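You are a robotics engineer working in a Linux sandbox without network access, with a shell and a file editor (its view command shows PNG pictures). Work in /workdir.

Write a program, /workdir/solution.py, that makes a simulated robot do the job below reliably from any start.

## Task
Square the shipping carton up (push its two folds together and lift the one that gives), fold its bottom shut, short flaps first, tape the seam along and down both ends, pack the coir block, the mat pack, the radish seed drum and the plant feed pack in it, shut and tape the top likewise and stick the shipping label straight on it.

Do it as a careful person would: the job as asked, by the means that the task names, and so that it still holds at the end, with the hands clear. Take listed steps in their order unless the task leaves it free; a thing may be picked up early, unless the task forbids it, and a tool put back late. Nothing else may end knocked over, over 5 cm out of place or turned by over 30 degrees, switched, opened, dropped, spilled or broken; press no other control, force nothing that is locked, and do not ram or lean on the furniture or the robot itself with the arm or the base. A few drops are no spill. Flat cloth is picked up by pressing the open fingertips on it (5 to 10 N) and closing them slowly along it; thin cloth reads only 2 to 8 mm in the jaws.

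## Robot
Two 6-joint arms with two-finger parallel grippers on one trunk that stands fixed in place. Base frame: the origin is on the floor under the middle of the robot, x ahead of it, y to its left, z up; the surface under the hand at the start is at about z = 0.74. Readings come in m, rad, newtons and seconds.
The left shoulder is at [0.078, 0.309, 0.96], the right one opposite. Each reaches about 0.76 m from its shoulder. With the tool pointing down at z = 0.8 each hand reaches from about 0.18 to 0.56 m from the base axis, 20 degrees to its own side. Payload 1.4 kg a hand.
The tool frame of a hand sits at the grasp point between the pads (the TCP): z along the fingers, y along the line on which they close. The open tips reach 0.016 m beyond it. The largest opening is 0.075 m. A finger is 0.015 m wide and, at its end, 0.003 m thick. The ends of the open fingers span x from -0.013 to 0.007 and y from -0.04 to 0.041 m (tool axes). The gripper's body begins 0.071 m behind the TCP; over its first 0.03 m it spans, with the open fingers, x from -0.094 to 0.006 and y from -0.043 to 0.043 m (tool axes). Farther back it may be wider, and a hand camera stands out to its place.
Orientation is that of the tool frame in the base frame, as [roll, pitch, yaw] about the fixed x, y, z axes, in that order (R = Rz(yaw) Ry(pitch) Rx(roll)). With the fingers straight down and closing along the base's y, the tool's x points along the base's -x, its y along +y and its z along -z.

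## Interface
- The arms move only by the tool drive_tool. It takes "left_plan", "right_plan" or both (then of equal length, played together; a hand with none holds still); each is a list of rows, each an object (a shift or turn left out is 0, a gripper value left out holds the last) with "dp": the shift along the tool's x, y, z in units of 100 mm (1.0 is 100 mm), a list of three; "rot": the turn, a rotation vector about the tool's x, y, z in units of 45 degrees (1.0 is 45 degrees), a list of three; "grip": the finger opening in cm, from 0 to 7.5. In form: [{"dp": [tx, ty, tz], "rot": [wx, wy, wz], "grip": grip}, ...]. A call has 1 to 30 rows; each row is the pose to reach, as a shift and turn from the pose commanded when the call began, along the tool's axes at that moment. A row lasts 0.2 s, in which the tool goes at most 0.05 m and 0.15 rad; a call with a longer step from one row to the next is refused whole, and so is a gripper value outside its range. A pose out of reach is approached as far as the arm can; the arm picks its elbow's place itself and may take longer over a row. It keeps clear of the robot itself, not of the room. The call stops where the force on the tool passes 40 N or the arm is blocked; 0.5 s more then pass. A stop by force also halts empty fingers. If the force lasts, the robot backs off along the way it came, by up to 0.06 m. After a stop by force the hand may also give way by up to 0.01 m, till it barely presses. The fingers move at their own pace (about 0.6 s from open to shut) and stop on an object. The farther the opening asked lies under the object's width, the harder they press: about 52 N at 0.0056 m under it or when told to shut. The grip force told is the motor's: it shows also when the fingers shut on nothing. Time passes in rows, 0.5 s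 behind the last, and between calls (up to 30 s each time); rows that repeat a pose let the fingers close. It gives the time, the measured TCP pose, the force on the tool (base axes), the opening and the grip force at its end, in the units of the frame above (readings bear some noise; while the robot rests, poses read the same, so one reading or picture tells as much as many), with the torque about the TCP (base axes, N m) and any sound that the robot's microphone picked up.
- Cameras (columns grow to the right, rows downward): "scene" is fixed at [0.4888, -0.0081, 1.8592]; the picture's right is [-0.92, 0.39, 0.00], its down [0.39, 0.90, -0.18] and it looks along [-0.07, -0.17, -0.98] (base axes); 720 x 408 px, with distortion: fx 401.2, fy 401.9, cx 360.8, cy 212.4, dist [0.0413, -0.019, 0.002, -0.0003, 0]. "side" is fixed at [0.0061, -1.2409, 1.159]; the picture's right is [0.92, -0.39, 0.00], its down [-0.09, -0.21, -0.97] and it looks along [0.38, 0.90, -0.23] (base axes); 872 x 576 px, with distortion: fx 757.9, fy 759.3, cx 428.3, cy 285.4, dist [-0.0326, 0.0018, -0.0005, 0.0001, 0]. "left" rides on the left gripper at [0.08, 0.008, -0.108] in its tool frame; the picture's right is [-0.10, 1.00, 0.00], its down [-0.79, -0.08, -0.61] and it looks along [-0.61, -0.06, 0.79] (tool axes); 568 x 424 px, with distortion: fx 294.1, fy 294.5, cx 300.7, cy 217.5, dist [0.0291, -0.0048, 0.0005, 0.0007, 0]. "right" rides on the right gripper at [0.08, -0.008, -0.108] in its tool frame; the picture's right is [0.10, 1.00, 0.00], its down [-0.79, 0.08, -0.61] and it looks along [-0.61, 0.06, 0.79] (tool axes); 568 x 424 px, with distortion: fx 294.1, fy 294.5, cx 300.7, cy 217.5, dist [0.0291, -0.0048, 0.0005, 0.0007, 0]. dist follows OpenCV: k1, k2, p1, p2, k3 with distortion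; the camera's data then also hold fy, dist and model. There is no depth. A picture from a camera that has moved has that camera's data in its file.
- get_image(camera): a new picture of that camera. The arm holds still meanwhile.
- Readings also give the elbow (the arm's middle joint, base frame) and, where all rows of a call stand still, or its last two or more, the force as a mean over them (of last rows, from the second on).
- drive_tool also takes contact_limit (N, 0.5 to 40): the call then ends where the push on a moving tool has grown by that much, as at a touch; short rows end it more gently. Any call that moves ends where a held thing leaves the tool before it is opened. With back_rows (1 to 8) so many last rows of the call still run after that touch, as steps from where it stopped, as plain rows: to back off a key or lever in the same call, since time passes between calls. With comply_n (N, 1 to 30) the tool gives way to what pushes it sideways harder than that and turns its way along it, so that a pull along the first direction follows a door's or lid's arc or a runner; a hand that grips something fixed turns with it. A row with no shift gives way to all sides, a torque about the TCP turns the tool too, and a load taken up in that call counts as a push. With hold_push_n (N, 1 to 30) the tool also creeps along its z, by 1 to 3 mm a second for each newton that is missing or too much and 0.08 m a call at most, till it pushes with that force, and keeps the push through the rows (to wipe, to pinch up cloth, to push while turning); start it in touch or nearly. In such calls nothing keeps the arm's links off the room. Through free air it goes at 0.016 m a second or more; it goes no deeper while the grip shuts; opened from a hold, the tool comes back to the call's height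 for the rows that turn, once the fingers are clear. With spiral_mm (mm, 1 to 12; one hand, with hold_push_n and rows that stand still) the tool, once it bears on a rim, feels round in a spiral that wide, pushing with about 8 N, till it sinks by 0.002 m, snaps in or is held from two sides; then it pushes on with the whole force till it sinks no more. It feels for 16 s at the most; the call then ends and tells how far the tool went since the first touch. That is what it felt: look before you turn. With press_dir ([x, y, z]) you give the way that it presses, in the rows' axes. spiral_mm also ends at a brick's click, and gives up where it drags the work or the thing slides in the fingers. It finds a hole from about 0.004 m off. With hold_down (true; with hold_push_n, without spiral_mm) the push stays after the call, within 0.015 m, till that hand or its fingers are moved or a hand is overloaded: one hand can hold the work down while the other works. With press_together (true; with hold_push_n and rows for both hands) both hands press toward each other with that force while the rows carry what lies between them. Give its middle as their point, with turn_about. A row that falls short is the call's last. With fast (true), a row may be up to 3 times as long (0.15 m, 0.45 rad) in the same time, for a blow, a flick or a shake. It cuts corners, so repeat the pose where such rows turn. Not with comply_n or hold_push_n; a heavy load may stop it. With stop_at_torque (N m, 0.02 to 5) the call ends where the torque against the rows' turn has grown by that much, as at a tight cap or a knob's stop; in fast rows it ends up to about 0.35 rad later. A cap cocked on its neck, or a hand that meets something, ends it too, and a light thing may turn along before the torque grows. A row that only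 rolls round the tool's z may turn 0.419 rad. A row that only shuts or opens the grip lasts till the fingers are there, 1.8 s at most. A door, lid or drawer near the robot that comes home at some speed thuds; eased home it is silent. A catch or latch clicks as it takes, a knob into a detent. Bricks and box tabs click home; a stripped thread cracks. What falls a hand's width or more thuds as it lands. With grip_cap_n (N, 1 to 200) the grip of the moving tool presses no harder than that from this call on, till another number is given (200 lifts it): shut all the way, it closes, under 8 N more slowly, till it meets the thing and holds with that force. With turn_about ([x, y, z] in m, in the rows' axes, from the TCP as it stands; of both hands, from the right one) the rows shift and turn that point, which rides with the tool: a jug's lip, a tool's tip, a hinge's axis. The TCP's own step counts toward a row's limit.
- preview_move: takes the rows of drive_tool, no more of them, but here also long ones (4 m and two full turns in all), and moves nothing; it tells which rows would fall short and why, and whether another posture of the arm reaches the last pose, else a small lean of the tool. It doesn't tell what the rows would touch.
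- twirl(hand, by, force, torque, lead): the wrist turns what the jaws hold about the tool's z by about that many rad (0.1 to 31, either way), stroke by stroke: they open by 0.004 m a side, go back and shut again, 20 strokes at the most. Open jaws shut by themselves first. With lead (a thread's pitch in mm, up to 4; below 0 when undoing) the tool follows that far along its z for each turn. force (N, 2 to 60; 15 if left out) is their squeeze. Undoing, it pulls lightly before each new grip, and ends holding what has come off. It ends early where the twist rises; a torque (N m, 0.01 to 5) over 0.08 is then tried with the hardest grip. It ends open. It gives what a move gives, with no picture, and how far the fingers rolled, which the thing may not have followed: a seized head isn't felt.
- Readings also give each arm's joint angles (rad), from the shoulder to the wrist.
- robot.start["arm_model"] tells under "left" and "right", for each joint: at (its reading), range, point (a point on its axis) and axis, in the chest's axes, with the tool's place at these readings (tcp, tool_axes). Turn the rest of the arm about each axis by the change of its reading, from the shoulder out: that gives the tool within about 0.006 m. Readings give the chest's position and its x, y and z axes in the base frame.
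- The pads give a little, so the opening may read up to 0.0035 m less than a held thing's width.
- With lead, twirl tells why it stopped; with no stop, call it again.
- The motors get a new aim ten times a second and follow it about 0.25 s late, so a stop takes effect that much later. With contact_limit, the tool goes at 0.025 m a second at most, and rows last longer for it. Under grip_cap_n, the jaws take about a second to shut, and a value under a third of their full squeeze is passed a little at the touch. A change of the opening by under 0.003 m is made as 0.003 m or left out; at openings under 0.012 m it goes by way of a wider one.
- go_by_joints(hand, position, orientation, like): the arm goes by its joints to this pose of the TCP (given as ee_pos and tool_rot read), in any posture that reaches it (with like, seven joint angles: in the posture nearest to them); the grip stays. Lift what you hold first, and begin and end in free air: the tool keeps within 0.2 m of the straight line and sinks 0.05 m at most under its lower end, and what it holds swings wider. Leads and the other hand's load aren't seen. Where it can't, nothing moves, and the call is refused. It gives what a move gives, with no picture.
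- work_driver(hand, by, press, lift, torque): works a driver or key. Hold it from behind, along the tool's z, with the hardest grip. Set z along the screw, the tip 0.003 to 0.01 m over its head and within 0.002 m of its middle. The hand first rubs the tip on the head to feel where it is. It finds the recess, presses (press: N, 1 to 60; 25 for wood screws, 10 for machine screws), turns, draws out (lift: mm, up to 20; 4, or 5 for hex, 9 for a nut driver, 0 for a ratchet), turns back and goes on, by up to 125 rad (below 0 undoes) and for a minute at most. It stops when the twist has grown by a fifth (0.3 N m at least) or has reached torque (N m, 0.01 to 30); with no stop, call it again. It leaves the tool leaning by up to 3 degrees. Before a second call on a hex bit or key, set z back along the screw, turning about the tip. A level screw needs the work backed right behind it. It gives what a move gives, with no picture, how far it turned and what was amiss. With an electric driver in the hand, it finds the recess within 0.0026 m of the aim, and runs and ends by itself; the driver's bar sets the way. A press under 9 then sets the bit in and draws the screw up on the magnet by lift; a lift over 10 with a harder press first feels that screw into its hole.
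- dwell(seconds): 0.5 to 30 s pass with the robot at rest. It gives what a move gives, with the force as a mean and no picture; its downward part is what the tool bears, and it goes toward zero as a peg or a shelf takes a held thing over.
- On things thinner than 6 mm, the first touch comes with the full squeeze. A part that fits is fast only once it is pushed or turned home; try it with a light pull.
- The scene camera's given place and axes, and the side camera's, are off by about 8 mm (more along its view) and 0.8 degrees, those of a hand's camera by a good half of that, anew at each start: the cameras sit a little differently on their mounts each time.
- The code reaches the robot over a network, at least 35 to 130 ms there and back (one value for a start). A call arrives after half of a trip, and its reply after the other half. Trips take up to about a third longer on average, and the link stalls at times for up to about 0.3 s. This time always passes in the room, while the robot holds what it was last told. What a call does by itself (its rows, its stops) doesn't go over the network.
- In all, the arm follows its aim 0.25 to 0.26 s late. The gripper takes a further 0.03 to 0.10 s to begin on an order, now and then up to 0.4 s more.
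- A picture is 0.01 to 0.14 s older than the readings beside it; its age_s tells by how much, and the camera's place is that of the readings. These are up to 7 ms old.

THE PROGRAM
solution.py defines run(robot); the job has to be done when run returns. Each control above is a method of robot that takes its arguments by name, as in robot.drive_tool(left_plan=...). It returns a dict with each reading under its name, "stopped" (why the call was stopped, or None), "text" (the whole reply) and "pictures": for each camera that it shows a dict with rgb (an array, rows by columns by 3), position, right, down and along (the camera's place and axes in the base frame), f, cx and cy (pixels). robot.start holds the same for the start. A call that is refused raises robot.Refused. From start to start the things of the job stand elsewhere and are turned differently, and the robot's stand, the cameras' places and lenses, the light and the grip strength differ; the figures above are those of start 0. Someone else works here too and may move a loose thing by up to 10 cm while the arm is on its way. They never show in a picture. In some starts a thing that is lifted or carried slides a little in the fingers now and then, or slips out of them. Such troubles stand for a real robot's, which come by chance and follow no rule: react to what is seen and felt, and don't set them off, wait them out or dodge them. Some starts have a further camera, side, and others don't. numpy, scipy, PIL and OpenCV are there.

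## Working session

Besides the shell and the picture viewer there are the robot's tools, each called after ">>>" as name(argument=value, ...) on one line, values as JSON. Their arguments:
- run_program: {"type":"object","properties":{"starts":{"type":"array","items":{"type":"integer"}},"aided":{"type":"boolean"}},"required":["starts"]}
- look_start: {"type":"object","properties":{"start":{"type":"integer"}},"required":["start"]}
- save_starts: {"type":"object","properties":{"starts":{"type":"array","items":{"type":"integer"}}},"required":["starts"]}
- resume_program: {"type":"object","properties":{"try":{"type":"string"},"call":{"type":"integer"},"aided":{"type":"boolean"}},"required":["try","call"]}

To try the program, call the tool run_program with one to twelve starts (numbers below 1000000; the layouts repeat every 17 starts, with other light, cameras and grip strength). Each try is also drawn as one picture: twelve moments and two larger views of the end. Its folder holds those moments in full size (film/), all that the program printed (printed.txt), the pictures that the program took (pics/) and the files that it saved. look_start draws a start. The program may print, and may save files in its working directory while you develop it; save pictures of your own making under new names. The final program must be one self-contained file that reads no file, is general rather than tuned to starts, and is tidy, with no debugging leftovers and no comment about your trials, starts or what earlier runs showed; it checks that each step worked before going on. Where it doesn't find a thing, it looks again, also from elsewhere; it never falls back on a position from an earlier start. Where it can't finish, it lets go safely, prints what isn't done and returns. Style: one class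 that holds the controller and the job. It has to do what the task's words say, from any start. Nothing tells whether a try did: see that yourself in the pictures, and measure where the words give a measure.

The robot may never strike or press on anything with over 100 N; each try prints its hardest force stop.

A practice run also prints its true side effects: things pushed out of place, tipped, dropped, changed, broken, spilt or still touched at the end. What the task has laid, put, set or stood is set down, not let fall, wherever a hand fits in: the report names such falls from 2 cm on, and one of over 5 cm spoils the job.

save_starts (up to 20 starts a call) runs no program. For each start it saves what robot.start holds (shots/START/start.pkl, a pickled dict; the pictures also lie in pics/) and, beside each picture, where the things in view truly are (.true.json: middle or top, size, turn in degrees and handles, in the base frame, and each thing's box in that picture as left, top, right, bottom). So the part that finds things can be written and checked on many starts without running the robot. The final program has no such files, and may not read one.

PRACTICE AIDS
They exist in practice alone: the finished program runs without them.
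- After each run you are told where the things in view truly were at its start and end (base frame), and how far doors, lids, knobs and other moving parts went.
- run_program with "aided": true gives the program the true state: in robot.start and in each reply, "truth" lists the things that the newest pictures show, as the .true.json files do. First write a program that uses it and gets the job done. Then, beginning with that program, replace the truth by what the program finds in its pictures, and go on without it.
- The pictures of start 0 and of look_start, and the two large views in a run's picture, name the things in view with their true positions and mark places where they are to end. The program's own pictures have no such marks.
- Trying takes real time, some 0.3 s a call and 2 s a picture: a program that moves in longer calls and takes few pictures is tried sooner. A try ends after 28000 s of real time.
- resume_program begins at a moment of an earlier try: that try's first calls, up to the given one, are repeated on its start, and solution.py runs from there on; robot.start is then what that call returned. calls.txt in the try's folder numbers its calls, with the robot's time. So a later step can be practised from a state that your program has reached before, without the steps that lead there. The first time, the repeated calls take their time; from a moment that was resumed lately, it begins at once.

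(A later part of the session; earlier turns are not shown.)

>>> resume_program(try="060_start5", call=274, aided=true)

```text
start 5: the program ran to its end; ended at 636 s after 91 calls; force stops 0; side effects: order back bottom is still touched; order gun is still touched; picture: runs/061_start5/film.png
truly, at the start (base frame, m): shipping carton middle [0.406, 0.003, 0.746], turned -92.0 degrees; coir block middle [0.597, 0.152, 0.76], turned 82.0 degrees; shipping carton inside top [0.361, 0.005, 0.822], turned -92.0 degrees; mat pack middle [0.628, 0.032, 0.758], turned -19.0 degrees; radish seed drum middle [0.606, -0.323, 0.766], turned 131.0 degrees; plant feed pack middle [0.614, -0.239, 0.765], turned -28.0 degrees; shipping label middle [0.417, 0.313, 0.819], turned -92.0 degrees; green tape gun middle [0.447, -0.461, 0.773], turned 2.0 degrees; shipping carton left bottom flap middle [0.322, 0.037, 0.752], turned to 0.0 degrees (shut 90.0, open 0.0); shipping carton front bottom flap middle [0.317, 0.007, 0.746], turned to 0.0 degrees (shut 90.0, open 0.0); shipping carton left wall middle [0.407, 0.033, 0.752], turned to 2.0 degrees (shut 90.0, open 0.0); label feeder middle [0.443, 0.312, 0.781], turned -92.0 degrees; shipping carton left top flap middle [0.492, 0.03, 0.752], turned to 0.0 degrees (shut 90.0, open 0.0); shipping carton back bottom flap middle [0.311, -0.143, 0.755], turned to 0.0 degrees (shut 90.0, open 0.0); shipping carton front top flap middle [0.494, 0.0, 0.746], turned to 0.0 degrees (shut 90.0, open 0.0); shipping carton back wall middle [0.4, -0.147, 0.755], turned to 178.0 degrees (shut 90.0, open 0.0)
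truly, at the end (base frame, m): shipping carton middle [0.398, -0.1, 0.87], turned -20.0 degrees; coir block middle [0.34, 0.44, 0.76], turned 28.0 degrees; shipping carton inside top [0.425, -0.028, 0.915], turned -20.0 degrees; mat pack middle [0.628, 0.032, 0.758], turned -19.0 degrees; radish seed drum middle [0.606, -0.323, 0.766], turned 131.0 degrees; plant feed pack middle [0.614, -0.239, 0.765], turned -28.0 degrees; shipping label middle [0.417, 0.313, 0.819], turned -92.0 degrees; shipping carton back bottom flap middle [0.441, 0.007, 0.921], turned to 90.3 degrees (shut 90.0, open 0.0); shipping carton back wall middle [0.454, 0.043, 0.87], turned to 91.0 degrees (shut 90.0, open 0.0); green tape gun middle [0.292, 0.013, 1.08], turned -22.0 degrees; shipping carton right bottom flap middle [0.49, -0.052, 0.917], turned to 90.1 degrees (shut 90.0, open 0.0); shipping carton left bottom flap middle [0.361, -0.005, 0.917], turned to 90.1 degrees (shut 90.0, open 0.0); shipping carton front bottom flap middle [0.411, -0.064, 0.921], turned to 90.3 degrees (shut 90.0, open 0.0); shipping carton left wall middle [0.326, 0.009, 0.87], turned to 89.0 degrees (shut 90.0, open 0.0); shipping carton right wall middle [0.526, -0.066, 0.87], turned to 89.0 degrees (shut 90.0, open 0.0); shipping carton back top flap middle [0.454, 0.043, 0.782], turned to 0.2 degrees (shut 90.0, open 0.0)
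truly, parts that move: shipping carton left bottom flap turns from 90 (shut) to 0 (open) degrees: 0 at the start, 0 to 142 on the way, 90.1 at the end; shipping carton front bottom flap turns from 90 (shut) to 0 (open) degrees: 0 at the start, -9.7 to 90.4 on the way, 90.3 at the end; shipping carton left wall turns from 90 (shut) to 0 (open) degrees: 2 at the start, 2 to 135 on the way, 89 at the end; shipping carton left top flap turns from 90 (shut) to 0 (open) degrees: 0 at the start, 0 to 0 on the way, -0 at the end; shipping carton back bottom flap turns from 90 (shut) to 0 (open) degrees: 0 at the start, -10.4 to 90.3 on the way, 90.3 at the end; shipping carton front top flap turns from 90 (shut) to 0 (open) degrees: 0 at the start, -1 to 1.9 on the way, -0 at the end; shipping carton back wall turns from 90 (shut) to 0 (open) degrees: 178 at the start, 45 to 178 on the way, 91 at the end; shipping carton right wall turns from 90 (shut) to 0 (open) degrees: 2 at the start, 2 to 135 on the way, 89 at the end
While taping the bottom: a move was cut short: stopped in row 5 (right hand): the held thing left the tool; the commanded pose is now the measured one.
```

```bash
cd /workdir && cat > b.py <<'EOF'
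from off import *
L=[load(f)[1] for f in views('061*','left')]; S=[load(f)[1] for f in views('061*','scene')]
mont([v.rgb for v in L]+[v.rgb[110:320,240:520] for v in (S[0],S[3],S[4])],3,560)
EOF
python3 b.py
```

```text
(no output)
```

View /workdir/v/a.png

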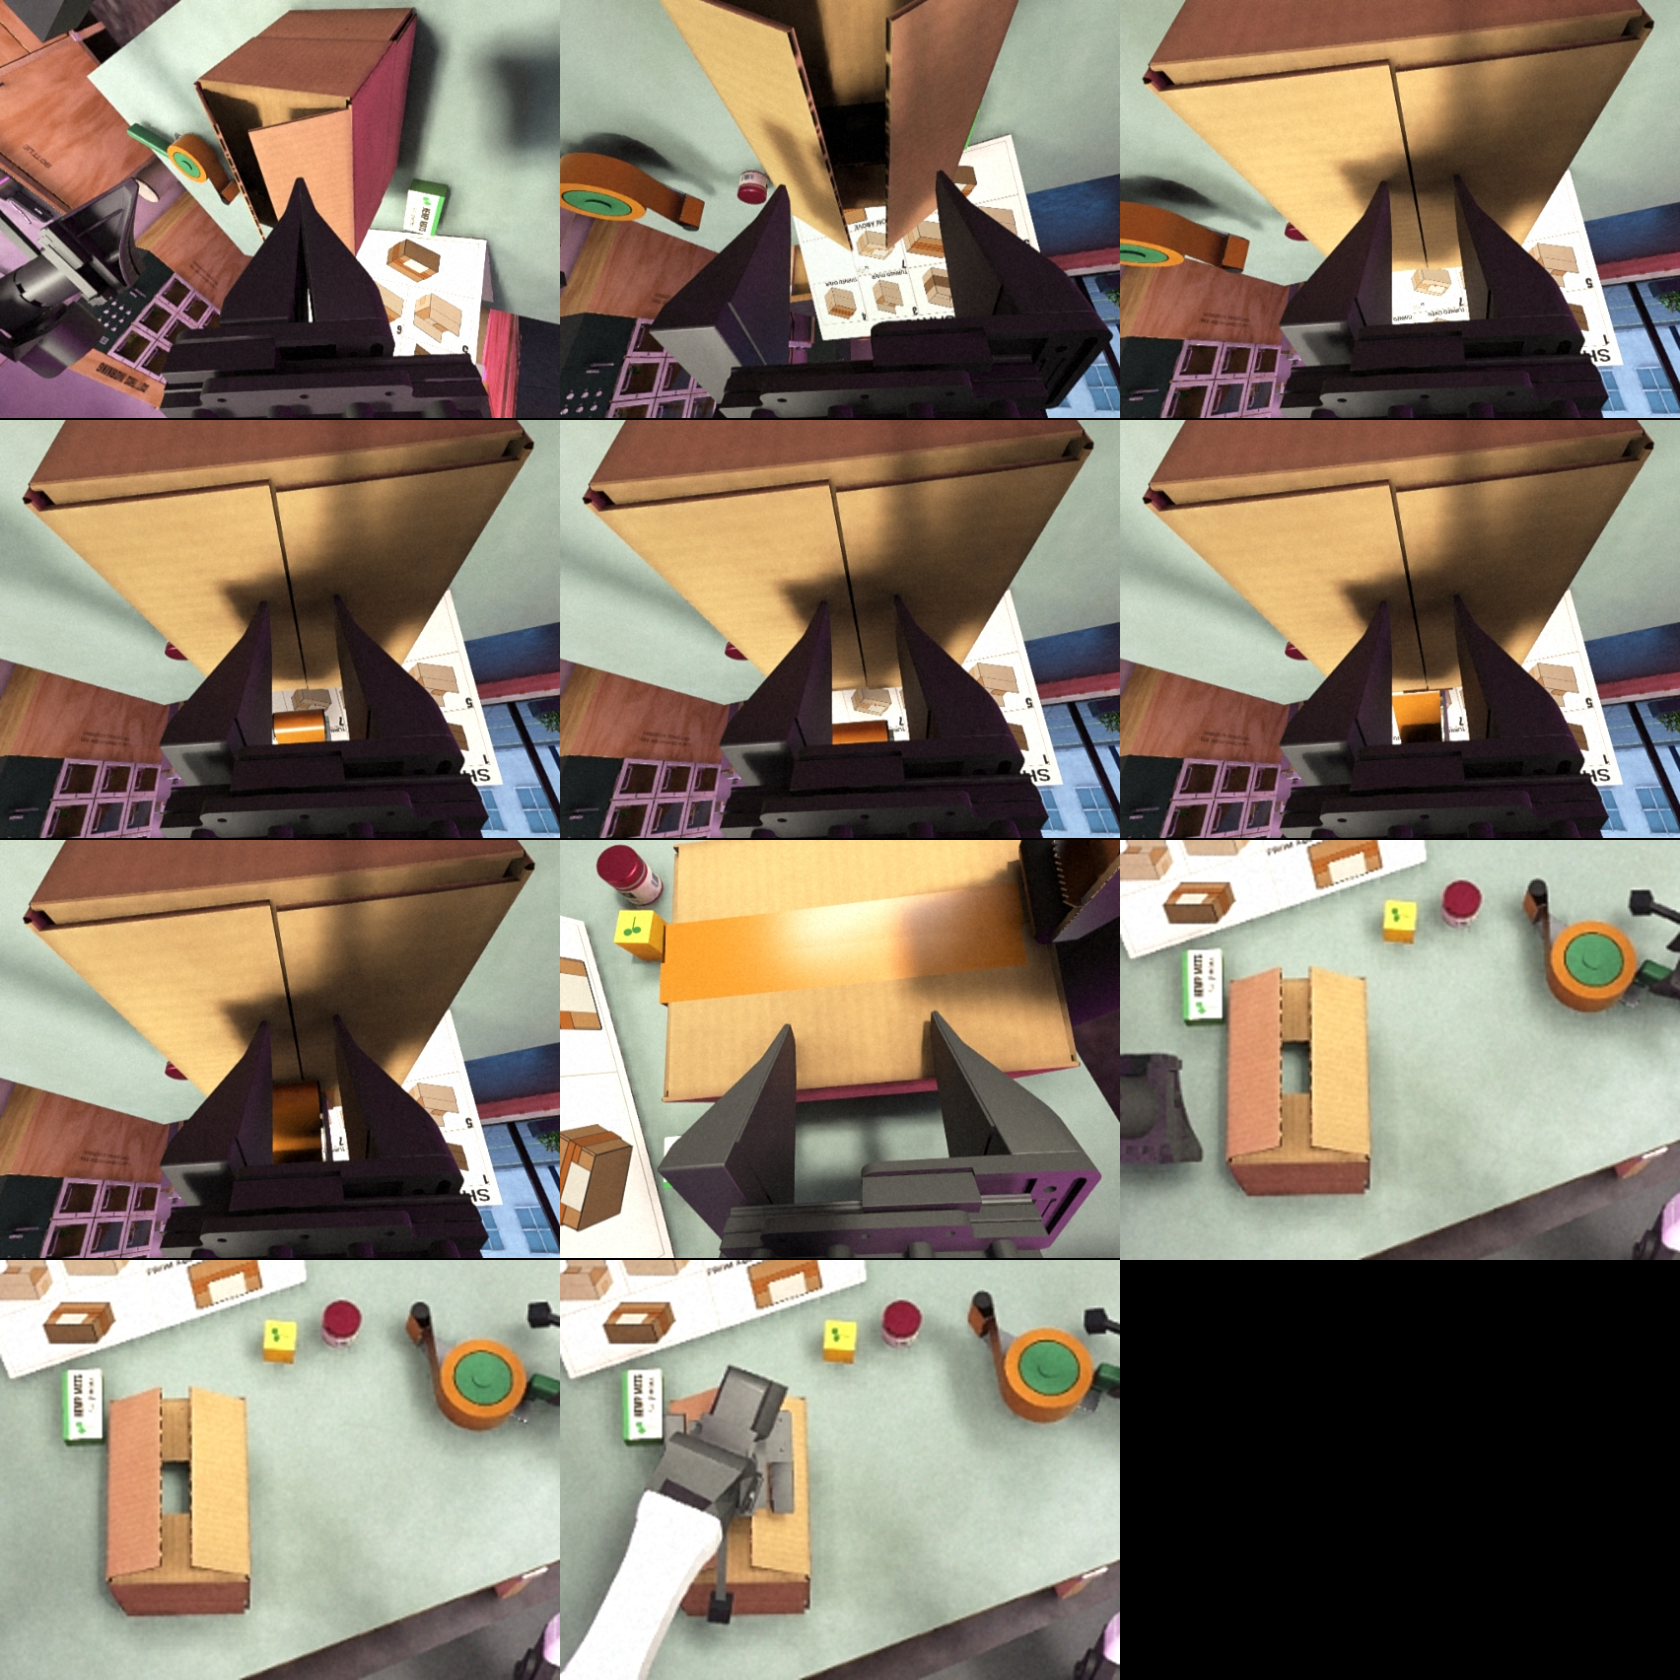

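```bash
cd /workdir && d=$(ls -d runs/061*); awk '/>> taping/{f=1} f' $d/log.txt | grep -v "box b" | cut -c1-200 | head -50
```

```text
>> taping the bottom
 275 506s R 401,-506,829 e1,-1,-2 r0 F-4,6,1 g61
   spot gun 0.96/1.0 err 4,2,-2 2
 279 509s R 403,-516,770 e-1,0,-1 r0 F-2,3,2 g61
 280 510s R 404,-517,770 e0,0,-1 r0 F-3,3,3 g61
 281 511s R 406,-518,771 e2,-1,-1 r1 F-2,5,3 g22
 282 514s R 412,-509,834 e0,0,0 r0 F2,1,-1 g0 [-27,-20,-57 t0 c65,3,-64]
    ! stopped : stopped in row 5 (right hand): the held thing left the tool; the commanded pose is now the measured one
TROUBLE a move was cut short: stopped in row 5 (right hand): the held thing left the tool; the commanded pose is now the measured one tape:2013 take_gun:1431 move:626 play:1947 play:650 send:1944 send
 283 515s L 348,108,1024 e0,-1,-5 r1 F-3,2,-1 g0
 284 516s L 349,109,1024 e0,0,-5 r1 F-2,0,2 g15
 285 517s L 357,106,1061 e9,-3,-7 r1 F2,-1,-3 g15
 287 519s R 418,-503,839 e6,6,5 r3 F0,1,-3 g52 [-38,-21,-57 t0 c53,2,-69]
 288 520s R 412,-508,834 e1,1,0 r0 F2,-1,-1 g52
 289 521s R 412,-508,834 e0,1,0 r0 F1,-1,0 g52
 290 523s R 410,-507,870 e-2,3,-4 r1 F-1,1,-4 g52
 291 526s L 322,388,1013 e-2,-1,1 r0 F5,1,3 g15
 292 530s R 313,-393,1035 e-1,1,3 r1 F4,-3,4 g52
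 293 533s L 353,103,1026 e-1,-1,-3 r2 F-7,2,-4 g0
 294 536s R 347,-156,1006 e0,-2,-5 r1 F-7,0,-4 g0
   carton 0.86/520 at 426,-27,871 y-22 w89 86,93,54,55 0,0,0,2 err -1,3,1 max 4
   spot gun 0.59/0.4 NO err 1,4,-2 -3
   spot gun 0.81/1.0 err 3,11,-2 2
   spot coir 0.72/0.7 err 6,-1,-2 3
   spot mat  0.79/0.8 err 1,2,-2 -4
   spot radi 0.55/0.2 NO err 8,0,-2 -0
   spot radi 0.57/0.3 NO err 79,-55,-2 -0
   spot plan 0.92/1.0 err -2,2,-2 1
 300 543s L 151,547,1015 e-2,1,1 r2 F1,4,3 g0
 301 548s R 117,-572,1032 e1,3,3 r1 F2,-4,5 g0
   spot gun 1.02/1.0 err 6,5,-2 -0
== 303 taping the bottom
   park False [0.384, -0.555, 0.771] 45.676 0.056 0.453 0.052
>> taping the bottom
 304 554s R 404,-527,830 e-4,3,-1 r1 F-7,6,0 g58
   spot gun 0.96/1.0 err 4,3,-2 0
 308 557s R 407,-534,770 e-1,-1,-1 r0 F1,0,3 g58
 309 558s R 408,-531,769 e1,2,-2 r0 F5,-5,-2 g58
 310 559s R 410,-532,769 e2,1,-2 r1 F5,-6,0 g22
 311 561s R 406,-527,815 e-2,6,-6 r1 F0,0,-8 g22 [-6,-3,3 t1 c87,13,3]
 312 566s L 390,-15,996 e-3,-1,-3 r1 F-7,8,-5 g75
   confirm 0.93/206 at 426,-29,868 y-22 w90 86,93,52,53 1,0,4,2 err -1,1,-2 max 2
 316 572s L 381,-5,930 e-12,9,-7 r3 F4,-3,23 g33
 319 580s R 611,-98,1150 e0,2,1 r0 F8,0,1 g22 [2,4,8 t90 c96,17,7]
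 320 581s R 611,-101,1140 e0,-1,-8 r1 F15,2,3 g22 [2,2,4 t90 c96,16,4]
 324 584s R 560,-78,1155 e2,2,-4 r1 F14,0,2 g22 [-4,5,9 t90 c90,20,8]
 325 585s R 557,-78,1157 e0,1,-1 r0 F14,0,1 g22 [-4,5,8 t90 c89,20,9]
 330 588s R 607,-100,1151 e-4,0,3 r0 F-15,0,-10 g22 [3,3,5 t90 c96,17,5]
 331 590s R 614,-101,1106 e1,0,-12 r2 F18,2,1 g22 [-1,0,5 t89 c93,15,6]
 332 592s R 605,-96,1060 e1,2,-8 r1 F16,-1,-1 g22 [-4,4,8 t90 c90,19,8]
```

```bash
cd /workdir && ls runs/061*/ | grep left; cat > b.py <<'EOF'
from off import *
F=views('061*','left'); s0,v0=load(F[2]); s,v=load(F[3]); s.__class__=Dev; s.robot=Record(T=s.T,n=323)
c=s.fit_carton([v0],s.things['carton'],(14,8,5,3)); print(s.tell_carton(c), s.things['carton'].p)
s.things['carton']=c; lid=s.lid(); print(s.roller())
d=tints(cv2.GaussianBlur(v.rgb,(3,3),0.8))-tints(cv2.GaussianBlur(v0.rgb,(3,3),0.8))
ch=np.minimum(norm(d*np.float32((.5,1,1)))/0.5,1)
im=masked(v); y,z=grid((-0.025,0.029),(-0.012,0.012)); dots(im,project(v,lid.p+(s.roller()+np.c_[0*y,y,z])@lid.R.T))
for b in solid(c): dots(im,project(v,lattice(b)),(0,255,0))
dots(im,project(v,np.array([lid.at(x,0,0.002) for x in np.linspace(-.1,.1,11)])),(0,0,255))
mont([im,np.dstack([(ch*255).astype(np.uint8)]*3),im[200:350,220:420],np.dstack([(ch*255).astype(np.uint8)]*3)[200:350,220:420]],2,568)
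EOF
python3 b.py
```

```text
view0296_left.pk
view0314_left.pk
view0318_left.pk
view0322_left.pk
view0327_left.pk
view0340_left.pk
view0350_left.pk
view0362_left.pk
0.32/97 at 440,-38,867 y-23 w98 91,90,89,87 0,0,0,2 err 13,-12,-3 max 21 [ 0.426 -0.027  0.871]
[0.128 0.006 0.027]Traceback (most recent call last):
  File "/workdir/b.py", line 7, in <module>
    im=masked(v); y,z=grid((-0.025,0.029),(-0.012,0.012)); dots(im,project(v,lid.p+(s.roller()+np.c_[0*y,y,z])@lid.R.T))
  File "/workdir/off.py", line 22, in masked
    im=v.rgb.copy(); cv2.drawContours(im,cv2.findContours(v.open,cv2.RETR_LIST,cv2.CHAIN_APPROX_NONE)[0],-1,(0,255,255),1); return im
                                         ~~~~~~~~~~~~~~~~^^^^^^^^^^^^^^^^^^^^^^^^^^^^^^^^^^^^^^^^^^^^
cv2.error: OpenCV(4.12.0) /io/opencv/modules/imgproc/src/contours_new.cpp:332: error: (-2:Unspecified error) in function 'static std::shared_ptr<ContourScanner_> ContourScanner_::create(cv::ContourDataStorage<cv::Point_<int>, 1024, 0>::storage_t&, cv::ContourDataStorage<signed char, 1024, 0>::storage_t&, cv::Mat, int, int, cv::Point)'
> Modes other than RETR_FLOODFILL and RETR_CCOMP support only CV_8UC1 images (expected: 'img.type() == CV_8UC1'), where
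>     'img.type()' is 5 (CV_32FC1)
> must be equal to
>     'CV_8UC1' is 0 (CV_8UC1)
```

View /workdir/v/a.png

```text
The path /workdir/v/a.png does not exist. Please provide a valid path.
```

```bash
cd /workdir && sed -i 's/cv2.findContours(v.open,/cv2.findContours(v.open.astype(np.uint8),/' off.py && sed -i "s/^s.things\['carton'\]=c; /c=s.things['carton']; /" b.py && python3 b.py
```

```text
0.32/97 at 440,-38,867 y-23 w98 91,90,89,87 0,0,0,2 err 13,-12,-3 max 21 [ 0.426 -0.027  0.871]
[ 0.145 -0.002  0.023]
```

View /workdir/v/a.png

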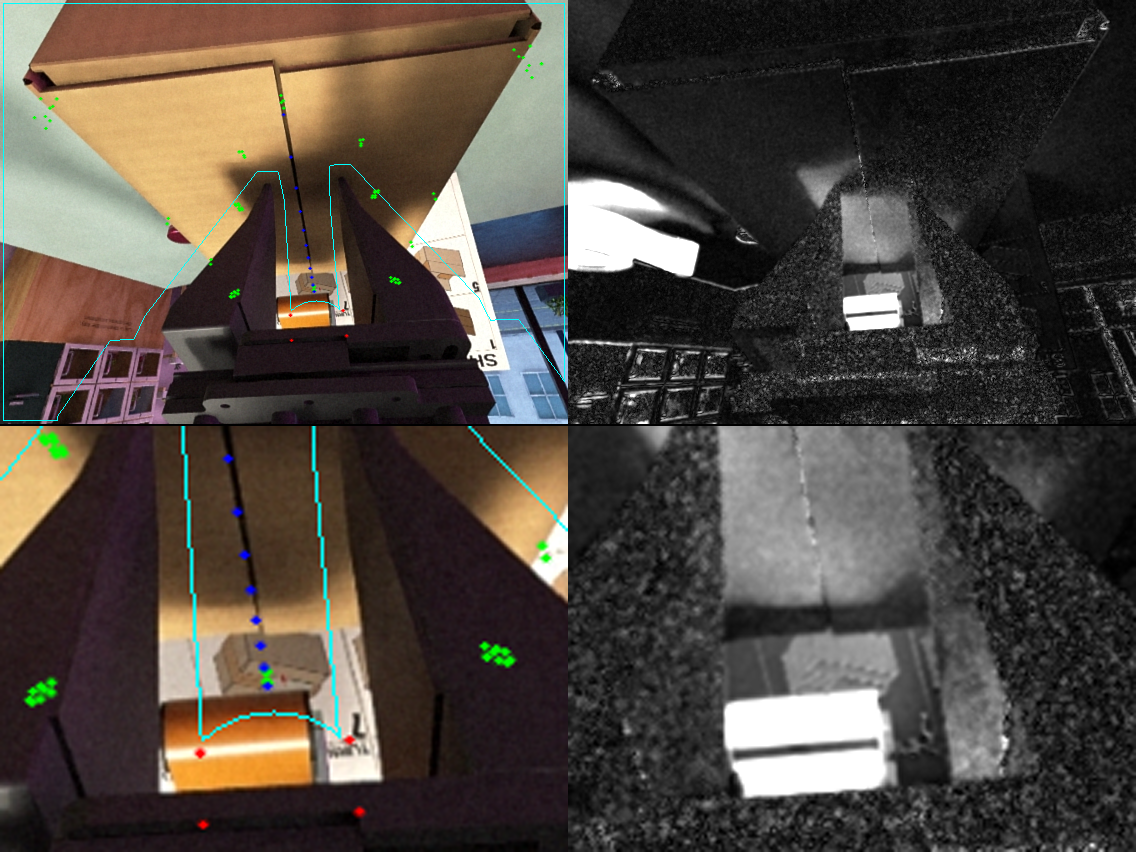

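```bash
cd /workdir && cat > a.py <<'EOF'
from ed import *
put('gun_at','''    def gun_at(self, point, lean, push=ZERO):
        """The hand's pose that has the roller's axis at a point in the lid's axes and the handle leaning ahead."""
        lid = self.lid()
        R = lid.R @ rot(Y, -lean) @ np.column_stack([-Z, X, -Y])
        return Way(lid.at(*point - self.roller_error) - R @ (ROLLER - WORKING_GRASP.p), R @ WORKING_GRASP.R, None, lid.R @ push)
''')
put('roller','''    def roller(self):
        lid, pose = self.lid(), self.pose("right")
        return (pose.p + pose.R @ self.arms["right"].contact - lid.p) @ lid.R + self.roller_error

    def sight_roller(self):
        """Shows the roller to the left hand's camera, which looks along the seam, to learn where it truly is."""
        self.roller_error = ZERO
        if self.rehearsal:
            return
        empty, lid = self.look("left"), self.lid()
        self.travel(right=self.gun_at((0.145, 0, 0.06), 12))
        self.settle("right")
        change = np.subtract(*(tints(cv2.GaussianBlur(view.rgb, (3, 3), 0.8)) for view in (self.look("left"), empty)))
        y, z = np.mgrid[-60:61, -45:46] / 1000
        pixels = project(empty, lid.p + (self.roller() + np.dstack([0 * y, y, z])) @ lid.R.T)
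        new = sample((np.minimum(norm(change * np.float32((0.4, 1, 1))), 0.6) - 0.35) * empty.open, pixels)
        score = cv2.matchTemplate(new, np.ones((51, 30), np.float32) / 1530, cv2.TM_CCORR)
        row, column = np.unravel_index(score.argmax(), score.shape)
        self.roller_error = vec(0, y[row + 25, 0], z[0, column] + ROLLER_RADIUS)
        log('   check roller', self.roller_error, score.max())
        if score.max() < 0.08 or norm(self.roller_error) > 0.03:
            raise Trouble("the roller is not where it should be")
''')
put('land_roller','''    def roller_miss(self, at):
        """How far the pressing roller is from a point of its track. It rests on the card, so a miss in that way is an error of the readings."""
        point, _, inward, _ = tape_track(at)
        self.roller_error = self.roller_error + np.clip((point - self.roller()) @ inward, -0.004, 0.004) * inward
        miss = point - self.roller()
        if abs(miss @ inward) > 0.015:
            raise Trouble("the roller has left its track")
        return miss - (miss @ inward) * inward

    def land_roller(self, start, at, force):
        """Lifts the roller and sets it down farther along its track. Pressed round a corner, the soft arm would jump off."""
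        point, _, inward, lean = tape_track(at)
        self.move(0.05, right=[self.gun_at(p - 0.009 * way, leans) for p, _, way, leans in map(tape_track, np.linspace(start, at, 3))])
        for _ in range(3):
            miss = point - self.roller()
            log('   hover', miss)
            if norm(miss - (miss @ inward) * inward) < 0.005:
                break
            self.settle("right")
        self.move(0.04, right=[self.gun_at(point + 0.004 * inward, lean), self.gun_at(point, lean, force * inward)])
        log('   landed', self.roller())
''')
put('roll_tape','''    def roll_tape(self, at, until):
        """Presses the roller along a straight part of its track, making up for the drag of the tape."""
        extra = ZERO
        for _ in range(14):
            target = min(at + np.clip((until - at) / 2, 0.013, 0.028), until)
            point, ahead, inward, lean = tape_track(target)
            self.move(0.05, right=self.gun_at(point, lean, ahead + (5 - inward[2] / 2) * inward + extra))
            miss = self.roller_miss(target)
            at = target - max(0, miss @ ahead - 0.004)
            extra = np.clip(extra + vec(35, 70, 70) * miss, -4, 4)
            log('   roll', target, at, self.roller(), extra.round(1), self.roller_error)
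            if at > until - 0.003:
                return
        raise Trouble("the tape gun does not move on")
''')
sub('''        self.travel(right=self.gun_at((0.15, 0, 0), -5))
        self.move(0.08, right=self.gun_at((0.14, 0, -0.05), -5))
        self.land_roller(-0.178, -0.17, 5)
        self.roll_tape(-0.17, -0.138)
''','''        self.move(0.08, right=[self.gun_at((0.15, 0, 0), 0), self.gun_at((0.14, 0, -0.048), -5)])
        self.land_roller(-0.174, -0.167, 5)
        self.roll_tape(-0.167, -0.138)
        self.heard = ""
''')
sub('''        self.land_roller(0.117, 0.14, 5)
        self.roll_tape(0.14, 0.172)
        end = tape_track(0.172)[0]
''','''        self.land_roller(0.117, 0.141, 5)
        self.roll_tape(0.141, 0.155)
        whole = "rip" in self.heard and "snap" not in self.heard
        self.roll_tape(0.155, 0.168)
        end, self.heard = tape_track(0.168)[0], ""
''')
sub('''"snap" in str(self.reading.get("heard"))''','''"snap" in self.heard''')
sub('''        self.lift_off("left")
        return True''','''        self.lift_off("left")
        log('   check tape', whole, lean)
        return whole''')
sub('''        """Lays one strip up the far wall, along the seam and down the near wall, and cuts it by leaning the gun back."""''',
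'''        """Lays a strip up the far wall, along the seam and down the near wall, and cuts it by leaning the gun back.

        Tells whether the strip was heard to unroll without tearing on the way.
        """''')
sub('''        fault = self.reading["stopped"] or''','''        self.heard += str(self.reading.get("heard", ""))
        fault = self.reading["stopped"] or''')
sub('''        self.work = self.gun_home = self.missed = None
''','''        self.work = self.gun_home = self.missed = None
        self.heard, self.roller_error = "", ZERO
''')
sub('''        self.confirm("carton", "left")
''','''        self.confirm("carton", "left")
        self.sight_roller()
''')
EOF
python3 a.py; echo "NEW={'seed':0,'heard':'','roller_error':ZERO}" > new.py; ./mk - st.py new.py
```

```text
(no output)
```

>>> resume_program(try="060_start5", call=274, aided=true)

```text
start 5: the program ran to its end; ended at 763 s after 161 calls; force stops 0; side effects: none; picture: runs/062_start5/film.png
truly, at the start (base frame, m): shipping carton middle [0.406, 0.003, 0.746], turned -92.0 degrees; coir block middle [0.597, 0.152, 0.76], turned 82.0 degrees; shipping carton inside top [0.361, 0.005, 0.822], turned -92.0 degrees; mat pack middle [0.628, 0.032, 0.758], turned -19.0 degrees; radish seed drum middle [0.606, -0.323, 0.766], turned 131.0 degrees; plant feed pack middle [0.614, -0.239, 0.765], turned -28.0 degrees; shipping label middle [0.417, 0.313, 0.819], turned -92.0 degrees; green tape gun middle [0.447, -0.461, 0.773], turned 2.0 degrees; shipping carton left bottom flap middle [0.322, 0.037, 0.752], turned to 0.0 degrees (shut 90.0, open 0.0); shipping carton front bottom flap middle [0.317, 0.007, 0.746], turned to 0.0 degrees (shut 90.0, open 0.0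); shipping carton left wall middle [0.407, 0.033, 0.752], turned to 2.0 degrees (shut 90.0, open 0.0); label feeder middle [0.443, 0.312, 0.781], turned -92.0 degrees; shipping carton left top flap middle [0.492, 0.03, 0.752], turned to 0.0 degrees (shut 90.0, open 0.0); shipping carton back bottom flap middle [0.311, -0.143, 0.755], turned to 0.0 degrees (shut 90.0, open 0.0); shipping carton front top flap middle [0.494, 0.0, 0.746], turned to 0.0 degrees (shut 90.0, open 0.0); shipping carton back wall middle [0.4, -0.147, 0.755], turned to 178.0 degrees (shut 90.0, open 0.0)
truly, at the end (base frame, m): shipping carton middle [0.306, -0.056, 0.87], turned -26.0 degrees; coir block middle [0.34, 0.44, 0.76], turned 28.0 degrees; shipping carton inside top [0.34, 0.013, 0.915], turned -26.0 degrees; mat pack middle [0.628, 0.032, 0.758], turned -19.0 degrees; radish seed drum middle [0.606, -0.323, 0.766], turned 131.0 degrees; plant feed pack middle [0.614, -0.239, 0.765], turned -28.0 degrees; shipping label middle [0.417, 0.313, 0.819], turned -92.0 degrees; shipping carton left bottom flap middle [0.279, 0.042, 0.917], turned to 89.7 degrees (shut 90.0, open 0.0); shipping carton front bottom flap middle [0.323, -0.022, 0.921], turned to 90.0 degrees (shut 90.0, open 0.0); shipping carton back bottom flap middle [0.359, 0.047, 0.921], turned to 90.0 degrees (shut 90.0, open 0.0); shipping carton left wall middle [0.245, 0.06, 0.87], turned to 89.0 degrees (shut 90.0, open 0.0); shipping carton back wall middle [0.376, 0.081, 0.87], turned to 91.0 degrees (shut 90.0, open 0.0); shipping carton right bottom flap middle [0.403, -0.017, 0.917], turned to 89.7 degrees (shut 90.0, open 0.0); shipping carton left top flap middle [0.245, 0.06, 0.786], turned to -0.0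 degrees (shut 90.0, open 0.0); shipping carton right wall middle [0.437, -0.034, 0.87], turned to 89.0 degrees (shut 90.0, open 0.0); shipping carton front top flap middle [0.306, -0.056, 0.782], turned to -0.1 degrees (shut 90.0, open 0.0)
truly, parts that move: shipping carton left bottom flap turns from 90 (shut) to 0 (open) degrees: 0 at the start, 0 to 90.1 on the way, 89.7 at the end; shipping carton front bottom flap turns from 90 (shut) to 0 (open) degrees: 0 at the start, 0 to 90.4 on the way, 90 at the end; shipping carton left wall turns from 90 (shut) to 0 (open) degrees: 2 at the start, 2 to 89.8 on the way, 89 at the end; shipping carton left top flap turns from 90 (shut) to 0 (open) degrees: 0 at the start, 0 to 0 on the way, -0 at the end; shipping carton back bottom flap turns from 90 (shut) to 0 (open) degrees: 0 at the start, 0 to 90.3 on the way, 90 at the end; shipping carton front top flap turns from 90 (shut) to 0 (open) degrees: 0 at the start, -0.1 to 0 on the way, -0.1 at the end; shipping carton back wall turns from 90 (shut) to 0 (open) degrees: 178 at the start, 90.2 to 178 on the way, 91 at the end; shipping carton right bottom flap turns from 90 (shut) to 0 (open) degrees: 87.3 at the start, 87.3 to 90.3 on the way, 89.7 at the end
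While taping the bottom: the roller is not where it should be.
While taping the bottom: the roller has left its track.
While standing the carton bottom up at -24 degrees: no pose of the right hand reaches there.
While standing the carton bottom up at -24 degrees: no pose of the right hand reaches there.
While standing the carton bottom up at -24 degrees: no pose of the right hand reaches there.
While standing the carton bottom up at -24 degrees: no pose of the right hand reaches there.
```

```bash
cd /workdir && ./S; ./tl $(ls -d runs/* | tail -1)/log.txt
```

```text
>> taping the bottom
   confirm 0.92/201 at 427,-29,868 y-22 w90 86,92,52,52 0,0,2,0 err 0,1,-2 max 2
   check roller [0.0, -0.009, 0.028] 0.06335512
TROUBLE the roller is not where it should be tape:1842 hold_flaps:1419 sight_roller:1500
   carton 0.86/519 at 426,-27,871 y-22 w89 86,93,54,55 0,0,1,2 err -1,3,1 max 4
   =314
>> taping the bottom
   confirm 0.90/220 at 426,-29,868 y-22 w91 86,93,52,53 1,0,4,2 err -1,1,-2 max 2
   check roller [0.0, -0.006, 0.028] 0.100846075
TROUBLE the roller has left its track tape:1843 tape_seam:1555 roll_tape:1531 roller_miss:1508
   guesses [0.32, 0.29, 0.91, 0.71]
   carton 0.91/401 at 340,15,870 y-27 w89 90,89,90,91 0,0,2,1 err -1,2,0 max 3
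   =369
>> standing the carton bottom up at -24 degrees
TROUBLE no pose of the right hand reaches there carry_carton:1286 cheapest:302 cheapest:296 plan:1283 rate:805
   carton 0.77/513 at 340,16,870 y-26 w88 90,89,90,91 0,0,0,1 err -1,3,0 max 4
   =385
>> standing the carton bottom up at -24 degrees
TROUBLE no pose of the right hand reaches there carry_carton:1286 cheapest:302 cheapest:296 plan:1283 rate:805
   carton 0.80/502 at 341,15,870 y-26 w88 91,88,90,92 0,0,0,1 err 0,3,0 max 4
   =401
>> standing the carton bottom up at -24 degrees
TROUBLE no pose of the right hand reaches there carry_carton:1286 cheapest:302 cheapest:296 plan:1283 rate:805
   carton 0.80/519 at 340,16,870 y-26 w88 92,88,90,92 0,0,1,1 err -1,3,0 max 4
   =417
>> standing the carton bottom up at -24 degrees
TROUBLE no pose of the right hand reaches there carry_carton:1286 cheapest:302 cheapest:296 plan:1283 rate:805
   carton 0.78/506 at 340,16,870 y-26 w88 92,88,89,92 0,0,1,1 err -1,3,0 max 4
   =433
EXC Trouble('standing the carton bottom up at -24 degrees does not work') work_on:1933
real 325 cpu 32 clock 758.9
h[-006,001,005] h[-007,002,004] L[115,001,-041] [119,001,-027] [12,001,-015] h[-011,-001,-0] h[-011,-0,-009] L[123,0,012] h[-019,-006,-02] h[-017,-006,-019] h[-016,-006,-019] L[121,002,016] SNAP
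```

```bash
cd /workdir && d=$(ls -d runs/062*); awk '/>> taping/{f++} f==2' $d/log.txt | cut -c1-200 | sed -n 8,60p;  ls $d | grep left | head; cat > b.py <<'EOF'
from off import *
F=views('062*','left'); s0,v0=load(F[5]); s,v=load(F[6]); s.__class__=Dev; s.robot=Record(T=s.T,n=323)
c=s.things['carton']; lid=s.lid(); print(s.roller())
d=tints(cv2.GaussianBlur(v.rgb,(3,3),0.8))-tints(cv2.GaussianBlur(v0.rgb,(3,3),0.8))
ch=np.minimum(norm(d*np.float32((.4,1,1)))/0.6,1); v.open=v0.open
im=masked(v); y,z=grid((-0.025,0.025),(-0.012,0.012)); dots(im,project(v,lid.p+(s.roller()+np.c_[0*y,y,z])@lid.R.T))
for b in solid(c): dots(im,project(v,lattice(b)),(0,255,0))
mont([im,im[200:350,220:420],np.dstack([(ch*255).astype(np.uint8)]*3)[200:350,220:420]],3,520)
EOF
python3 b.py
```

```text
 323 581s L 389,-14,995 e-4,0,-3 r1 F-6,9,-6 g75
   confirm 0.90/220 at 426,-29,868 y-22 w91 86,93,52,53 1,0,4,2 err -1,1,-2 max 2
 330 592s R 556,-76,1188 e2,2,3 r1 F0,1,-1 g22 [-4,5,8 t91 c89,20,8]
 331 593s R 554,-77,1184 e0,0,-1 r0 F9,1,1 g22 [-4,5,7 t90 c90,20,6]
   check roller [0.0, -0.006, 0.028] 0.100846075
 334 598s L 381,-4,930 e-11,9,-7 r4 F3,-2,23 g35
      box b:90,90,90,89 t:0,0,0,1 w89 [0.398, -0.097, 0.87] y-21 t90
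 335 601s R 604,-90,1048 e-2,1,6 r1 F1,0,0 g22 [-4,0,4 t91 c89,17,4]
 336 603s R 596,-88,1043 e-1,0,-6 r1 F0,-1,-9 g22 [-4,3,7 t90 c90,18,6]
   hover [-0.006, 0.001, 0.005]
 337 604s R 597,-89,1044 e0,-1,-4 r1 F-1,-1,-9 g22 [-4,3,6 t90 c90,18,6]
   hover [-0.007, 0.002, 0.004]
 338 605s R 586,-82,1048 e-2,3,0 r1 F-6,-2,-7 g22 [-5,5,7 t90 c88,22,7]
   landed [0.115, 0.001, -0.041]
 339 607s R 587,-82,1063 e-2,2,0 r1 F6,-1,-7 g22 [-5,5,7 t90 c89,22,6]
   roll -0.153 -0.153 [0.119, 0.001, -0.027] [0.0, -0.1, -0.0] [0.004, -0.006, 0.028]
 340 608s R 585,-82,1075 e0,1,-1 r1 F5,-1,-9 g22 [-4,5,7 t90 c89,22,6]
   roll -0.14 -0.14 [0.12, 0.001, -0.015] [-0.0, -0.1, -0.0] [0.007, -0.006, 0.028]
 341 610s R 585,-83,1100 e5,-2,-6 r0 F7,0,-5 g22 [-5,3,7 t90 c89,20,6]
   hover [-0.011, -0.001, -0.0]
 342 611s R 583,-84,1108 e3,-2,2 r1 F1,-1,-10 g22 [-4,4,7 t91 c90,20,6]
   hover [-0.011, -0.0, -0.009]
 343 613s R 580,-82,1103 e5,-3,4 r2 F-6,-2,-6 g22 [-5,4,8 t91 c88,21,7]
   landed [0.123, 0.0, 0.012]
 344 615s R 563,-75,1127 e6,-2,13 r4 F13,0,2 g22 [-6,5,7 t92 c88,21,7]
      box b:90,90,90,90 t:0,0,0,1 w89 [0.398, -0.097, 0.87] y-21 t90
   hover [-0.019, -0.006, -0.02]
 345 616s R 563,-74,1126 e6,-2,12 r4 F6,-1,2 g22 [-7,5,7 t92 c87,21,6]
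   hover [-0.017, -0.006, -0.019]
 346 617s R 562,-74,1125 e5,-1,12 r4 F6,-1,4 g22 [-7,5,7 t92 c87,22,6]
   hover [-0.016, -0.006, -0.019]
 347 618s R 562,-73,1125 e5,-1,12 r3 F4,-2,3 g22 [-7,5,8 t92 c86,22,7]
 348 619s R 566,-76,1110 e10,-4,6 r5 F0,-2,-3 g22 [-7,4,8 t91 c88,22,6]
   landed [0.121, 0.002, 0.016]
 349 621s R 562,-83,1076 e30,-21,-28 r8 F16,-2,-3 g22 [-5,6,7 t88 c89,23,7]
TROUBLE the roller has left its track tape:1843 tape_seam:1555 roll_tape:1531 roller_miss:1508
 350 622s L 384,-6,937 e3,-1,7 r1 F-1,2,6 g34
      box b:90,90,90,90 t:0,0,0,1 w89 [0.397, -0.097, 0.87] y-21 t90
 351 623s L 384,-6,937 e3,-1,7 r1 F0,1,5 g34
 352 625s L 381,-5,975 e1,-1,6 r1 F-6,6,-4 g34
      box b:89,89,90,90 t:0,0,0,1 w89 [0.318, -0.061, 0.87] y-26 t90
 353 626s R 525,-59,1053 e-3,1,-6 r2 F-1,-1,-2 g22 [-7,3,7 t85 c87,20,7]
      box b:89,89,90,90 t:0,0,0,1 w89 [0.312, -0.058, 0.87] y-26 t90
 354 628s R 527,-58,1090 e-2,1,-10 r2 F-8,-1,-9 g22 [-5,3,7 t85 c88,20,7]
      box b:89,89,90,90 t:0,0,0,1 w89 [0.306, -0.056, 0.87] y-26 t90
 355 631s L 319,388,1013 e-4,0,1 r0 F5,0,4 g34
 356 638s R 401,-514,822 e-1,3,1 r1 F0,1,-1 g22 [-4,-4,3 t1 c90,15,1]
    ! heard : snap
 357 640s R 404,-514,776 e2,3,5 r2 F1,1,1 g22 [-8,-2,-2 t0 c85,16,-4]
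 358 641s R 403,-515,775 e1,2,4 r1 F1,1,8 g22 [-6,-3,-1 t1 c88,15,-3]
 359 642s R 394,-518,762 e-8,-1,-9 r2 F2,-1,6 g52 [2,-7,10 t0 c95,11,13]
 360 643s R 397,-519,826 e-5,-2,-5 r2 F1,-1,-4 g52
 361 648s R 316,-395,1037 e2,-1,5 r2 F3,-2,5 g52
view0285_left.pk
view0288_left.pk
view0293_left.pk
view0310_left.pk
view0325_left.pk
view0328_left.pk
view0333_left.pk
view0365_left.pk
view0381_left.pk
view0397_left.pk
[0.145 0.    0.059]
```

View /workdir/v/a.png

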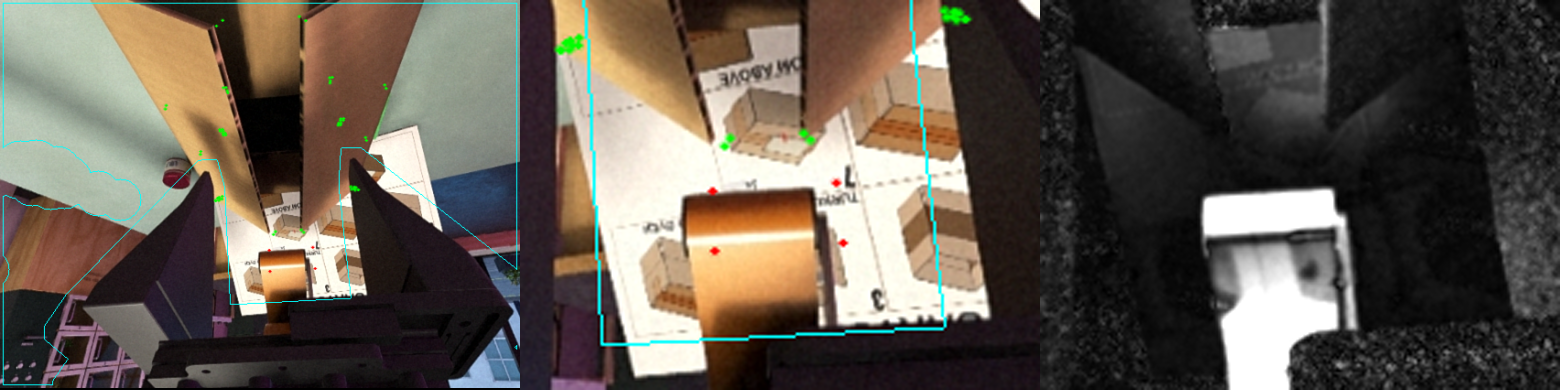

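```bash
cd /workdir && cat > a.py <<'EOF'
from ed import *
sub('''        score = cv2.matchTemplate(new, np.ones((51, 30), np.float32) / 1530, cv2.TM_CCORR)
        row, column = np.unravel_index(score.argmax(), score.shape)
        self.roller_error = vec(0, y[row + 25, 0], z[0, column] + ROLLER_RADIUS)
''','''        score = cv2.blur(np.cumsum(new, 1), (1, 51))
        self.roller_error = vec(0, y.flat[score.argmax()] - 0.002, z.flat[score.argmax()] + ROLLER_RADIUS)
''')
sub('np.mgrid[-60:61, -45:46]','np.mgrid[-60:61, 25:-45:-1]')
sub('score.max() < 0.08 or norm(self.roller_error) > 0.03','score.max() < 1.5 or norm(self.roller_error) > 0.025')
put('recover','''    def recover(self):
        """After a step has gone wrong: puts back what is still held, lets go of the carton and backs away."""
        for hand, arm in sorted(self.arms.items(), key=lambda item: not item[1].load):
            pose = self.pose(hand)
            if arm.load and self.gap(hand) < arm.load.width - 0.012:
                self.missed = arm.load.thing.kind
                self.release(hand, changed(arm.load.thing, p=vec(*pose.p[:2], arm.load.thing.p[2])), 0.03)
            with suppress(Trouble):
                self.move(0.06, **{one: self.pose(one) for one in ([hand] if arm.load else SIDE)})
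                if not arm.load:
                    self.unload(hand)
                    self.set_grip(hand, max(self.gap(hand), 0.015))
                self.move(0.06, **{hand: self.raised(hand, pose, 0.04)})
            if not arm.in_step:
                self.resync(hand)
            if arm.load:
                self.put_down(hand, arm.load.thing)
        self.stow(*sorted(SIDE, key=lambda hand: -self.aim(hand).p[2]), outward=20)
''')
put('tumble','''    def tumble(self, work, turn=90):
        """Squeezes the carton between its long walls and sets it at the work's spot, turned about the line between the hands.

        Two fingertips of the right hand drive it, the left hand is the pivot.
        """
        carton, parts = self.things["carton"], vec(0, 0, 0.22, 0.5, 0.78, 1, 1)
        yaw = wrap(heading(carton.R[:, 2]) - 45, 180) - 45
        frames = rot(Z, yaw + parts * (work.yaw - yaw))
        turned, across = frames @ rot(Y, parts * turn) @ frames[0].T @ carton.R, frames[..., 1]
        points = np.vstack([lattice(plate) for plate in carton_plates(carton).values()])
        lows = (turned @ points.T)[:, 2].min(1) - vec(0, 0.02, 0.02, 0.02, 0.02, 0.02, -0.002)
        middles = np.c_[carton.p[:2] + parts[:, None] * (work.spot - carton.p[:2]), self.table_z - lows]
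        reach = (WIDTH / 2 + CARD + TIP_RADIUS) * across
        start, first, last = (a[:, None] for a in grid(range(50, 81, 5), *[range(0, 31, 5)] * 2))
        slant = first + (last - first) * np.linspace(0, 1, len(parts)) ** 3
        R = frames @ rot(Y, start + parts * turn) @ rot(X, -90) @ rot(Y, slant)
        drive = self.rate("right", middles - reach - R @ TIP, R, 0.06, ((slant / 15) ** 2).mean(1), ignore=("carton", "arm"))[0]
        R = leaning(*(a[:, None] for a in grid(range(-90, -40, 10), range(40, 90, 10), range(0, 360, 30))))
        effort, R = (4 * R[:, 0, 1, 1]) ** 2 + (3 * R[:, 0, 1, 0] + 0.6) ** 2, frames @ R
        pivot = self.rate("left", middles + reach - R @ TIP, R, 0.0, effort, ignore=("carton", "arm"))[0]
        log('turn', start[drive.index], first[drive.index], last[drive.index], drive.cost, pivot.cost)

        def ways(steps, force=0.0, off=0.0):
            return {hand: [Way(way.p + off * out, way.R, grip, -force * out) for way, out in zip(plan.ways, SIDE[hand] * across)][steps]
                    for hand, plan, grip in (("left", pivot, 0.0), ("right", drive, 0.06))}

        self.travel(**{hand: way[0] for hand, way in ways(slice(1), off=0.025).items()})
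        self.confirm("carton", *SIDE)
        self.settle(*SIDE)
        self.move(0.04, **ways(slice(1), 10))
        self.move(0.08, **ways(slice(1, None), 10))
        self.move(0.04, **ways(slice(-1, None)))
        self.move(0.06, **ways(slice(-1, None), off=0.025))
        self.note("carton", *[changed(carton, p=p + 0.002 * Z, R=R) for p, R in zip(middles, turned)])
''')
sub('self.tumble(work.spot)','self.tumble(work)',2)
sub('self.tumble, self.work.spot','self.tumble, self.work')
sub('''            if end * carton.R[2, 1] < 0.5 or astray > (5 if folded(LONG) else 2 if folded(SHORT) else 4):''','''            if folded(LONG) and astray > 4:
                return "setting the carton straight", self.tumble, self.work, 0
            if end * carton.R[2, 1] < 0.5 or astray > (2.5 if folded(SHORT) and not folded(LONG) else 4):''')
EOF
python3 a.py; echo "STOP='packing the mat'" > stop.py; ./mk - st.py new.py stop.py
```

```text
(no output)
```

>>> resume_program(try="060_start5", call=274, aided=true)

```text
start 5: the program ran to its end; ended at 784 s after 167 calls; force stops 0; side effects: none; picture: runs/063_start5/film.png
truly, at the start (base frame, m): shipping carton middle [0.406, 0.003, 0.746], turned -92.0 degrees; coir block middle [0.597, 0.152, 0.76], turned 82.0 degrees; shipping carton inside top [0.361, 0.005, 0.822], turned -92.0 degrees; mat pack middle [0.628, 0.032, 0.758], turned -19.0 degrees; radish seed drum middle [0.606, -0.323, 0.766], turned 131.0 degrees; plant feed pack middle [0.614, -0.239, 0.765], turned -28.0 degrees; shipping label middle [0.417, 0.313, 0.819], turned -92.0 degrees; green tape gun middle [0.447, -0.461, 0.773], turned 2.0 degrees; shipping carton left bottom flap middle [0.322, 0.037, 0.752],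 turned to 0.0 degrees (shut 90.0, open 0.0); shipping carton front bottom flap middle [0.317, 0.007, 0.746], turned to 0.0 degrees (shut 90.0, open 0.0); shipping carton left wall middle [0.407, 0.033, 0.752], turned to 2.0 degrees (shut 90.0, open 0.0); label feeder middle [0.443, 0.312, 0.781], turned -92.0 degrees; shipping carton left top flap middle [0.492, 0.03, 0.752], turned to 0.0 degrees (shut 90.0, open 0.0); shipping carton back bottom flap middle [0.311, -0.143, 0.755], turned to 0.0 degrees (shut 90.0, open 0.0); shipping carton front top flap middle [0.494, 0.0, 0.746], turned to 0.0 degrees (shut 90.0, open 0.0); shipping carton back wall middle [0.4, -0.147, 0.755], turned to 178.0 degrees (shut 90.0, open 0.0)
truly, at the end (base frame, m): shipping carton middle [0.349, -0.035, 0.796], turned 91.0 degrees; coir block middle [0.34, 0.44, 0.76], turned 28.0 degrees; shipping carton inside top [0.426, -0.033, 0.752], turned 91.0 degrees; mat pack middle [0.336, 0.17, 0.758], turned 20.0 degrees; radish seed drum middle [0.606, -0.323, 0.766], turned 131.0 degrees; plant feed pack middle [0.614, -0.239, 0.765], turned -28.0 degrees; shipping label middle [0.417, 0.313, 0.819], turned -92.0 degrees; shipping carton right top flap middle [0.423, 0.074, 0.881], turned to 1.1 degrees (shut 90.0, open 0.0); shipping carton left top flap middle [0.429, -0.138, 0.881], turned to 0.1 degrees (shut 90.0, open 0.0); shipping carton front top flap middle [0.349, -0.035, 0.885], turned to 0.2 degrees (shut 90.0, open 0.0); shipping carton right wall middle [0.424, 0.075, 0.796], turned to 89.0 degrees (shut 90.0, open 0.0); shipping carton left wall middle [0.429, -0.138, 0.796], turned to 89.0 degrees (shut 90.0, open 0.0); shipping carton back top flap middle [0.502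, -0.029, 0.885], turned to 0.9 degrees (shut 90.0, open 0.0); shipping carton right bottom flap middle [0.425, 0.037, 0.75], turned to 89.9 degrees (shut 90.0, open 0.0); shipping carton left bottom flap middle [0.427, -0.1, 0.75], turned to 89.9 degrees (shut 90.0, open 0.0); shipping carton front bottom flap middle [0.387, -0.034, 0.746], turned to 90.2 degrees (shut 90.0, open 0.0)
truly, parts that move: shipping carton left bottom flap turns from 90 (shut) to 0 (open) degrees: 0 at the start, 0 to 90.5 on the way, 89.9 at the end; shipping carton front bottom flap turns from 90 (shut) to 0 (open) degrees: 0 at the start, 0 to 90.4 on the way, 90.2 at the end; shipping carton left wall turns from 90 (shut) to 0 (open) degrees: 2 at the start, 2 to 89.8 on the way, 89 at the end; shipping carton left top flap turns from 90 (shut) to 0 (open) degrees: 0 at the start, 0 to 0.1 on the way, 0.1 at the end; shipping carton back bottom flap turns from 90 (shut) to 0 (open) degrees: 0 at the start, 0 to 90.2 on the way, 90 at the end; shipping carton front top flap turns from 90 (shut) to 0 (open) degrees: 0 at the start, -0.7 to 0.6 on the way, 0.2 at the end; shipping carton back wall turns from 90 (shut) to 0 (open) degrees: 178 at the start, 90.2 to 178 on the way, 91 at the end; shipping carton right bottom flap turns from 90 (shut) to 0 (open) degrees: 87.3 at the start, 87.3 to 90.5 on the way, 89.9 at the end
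```

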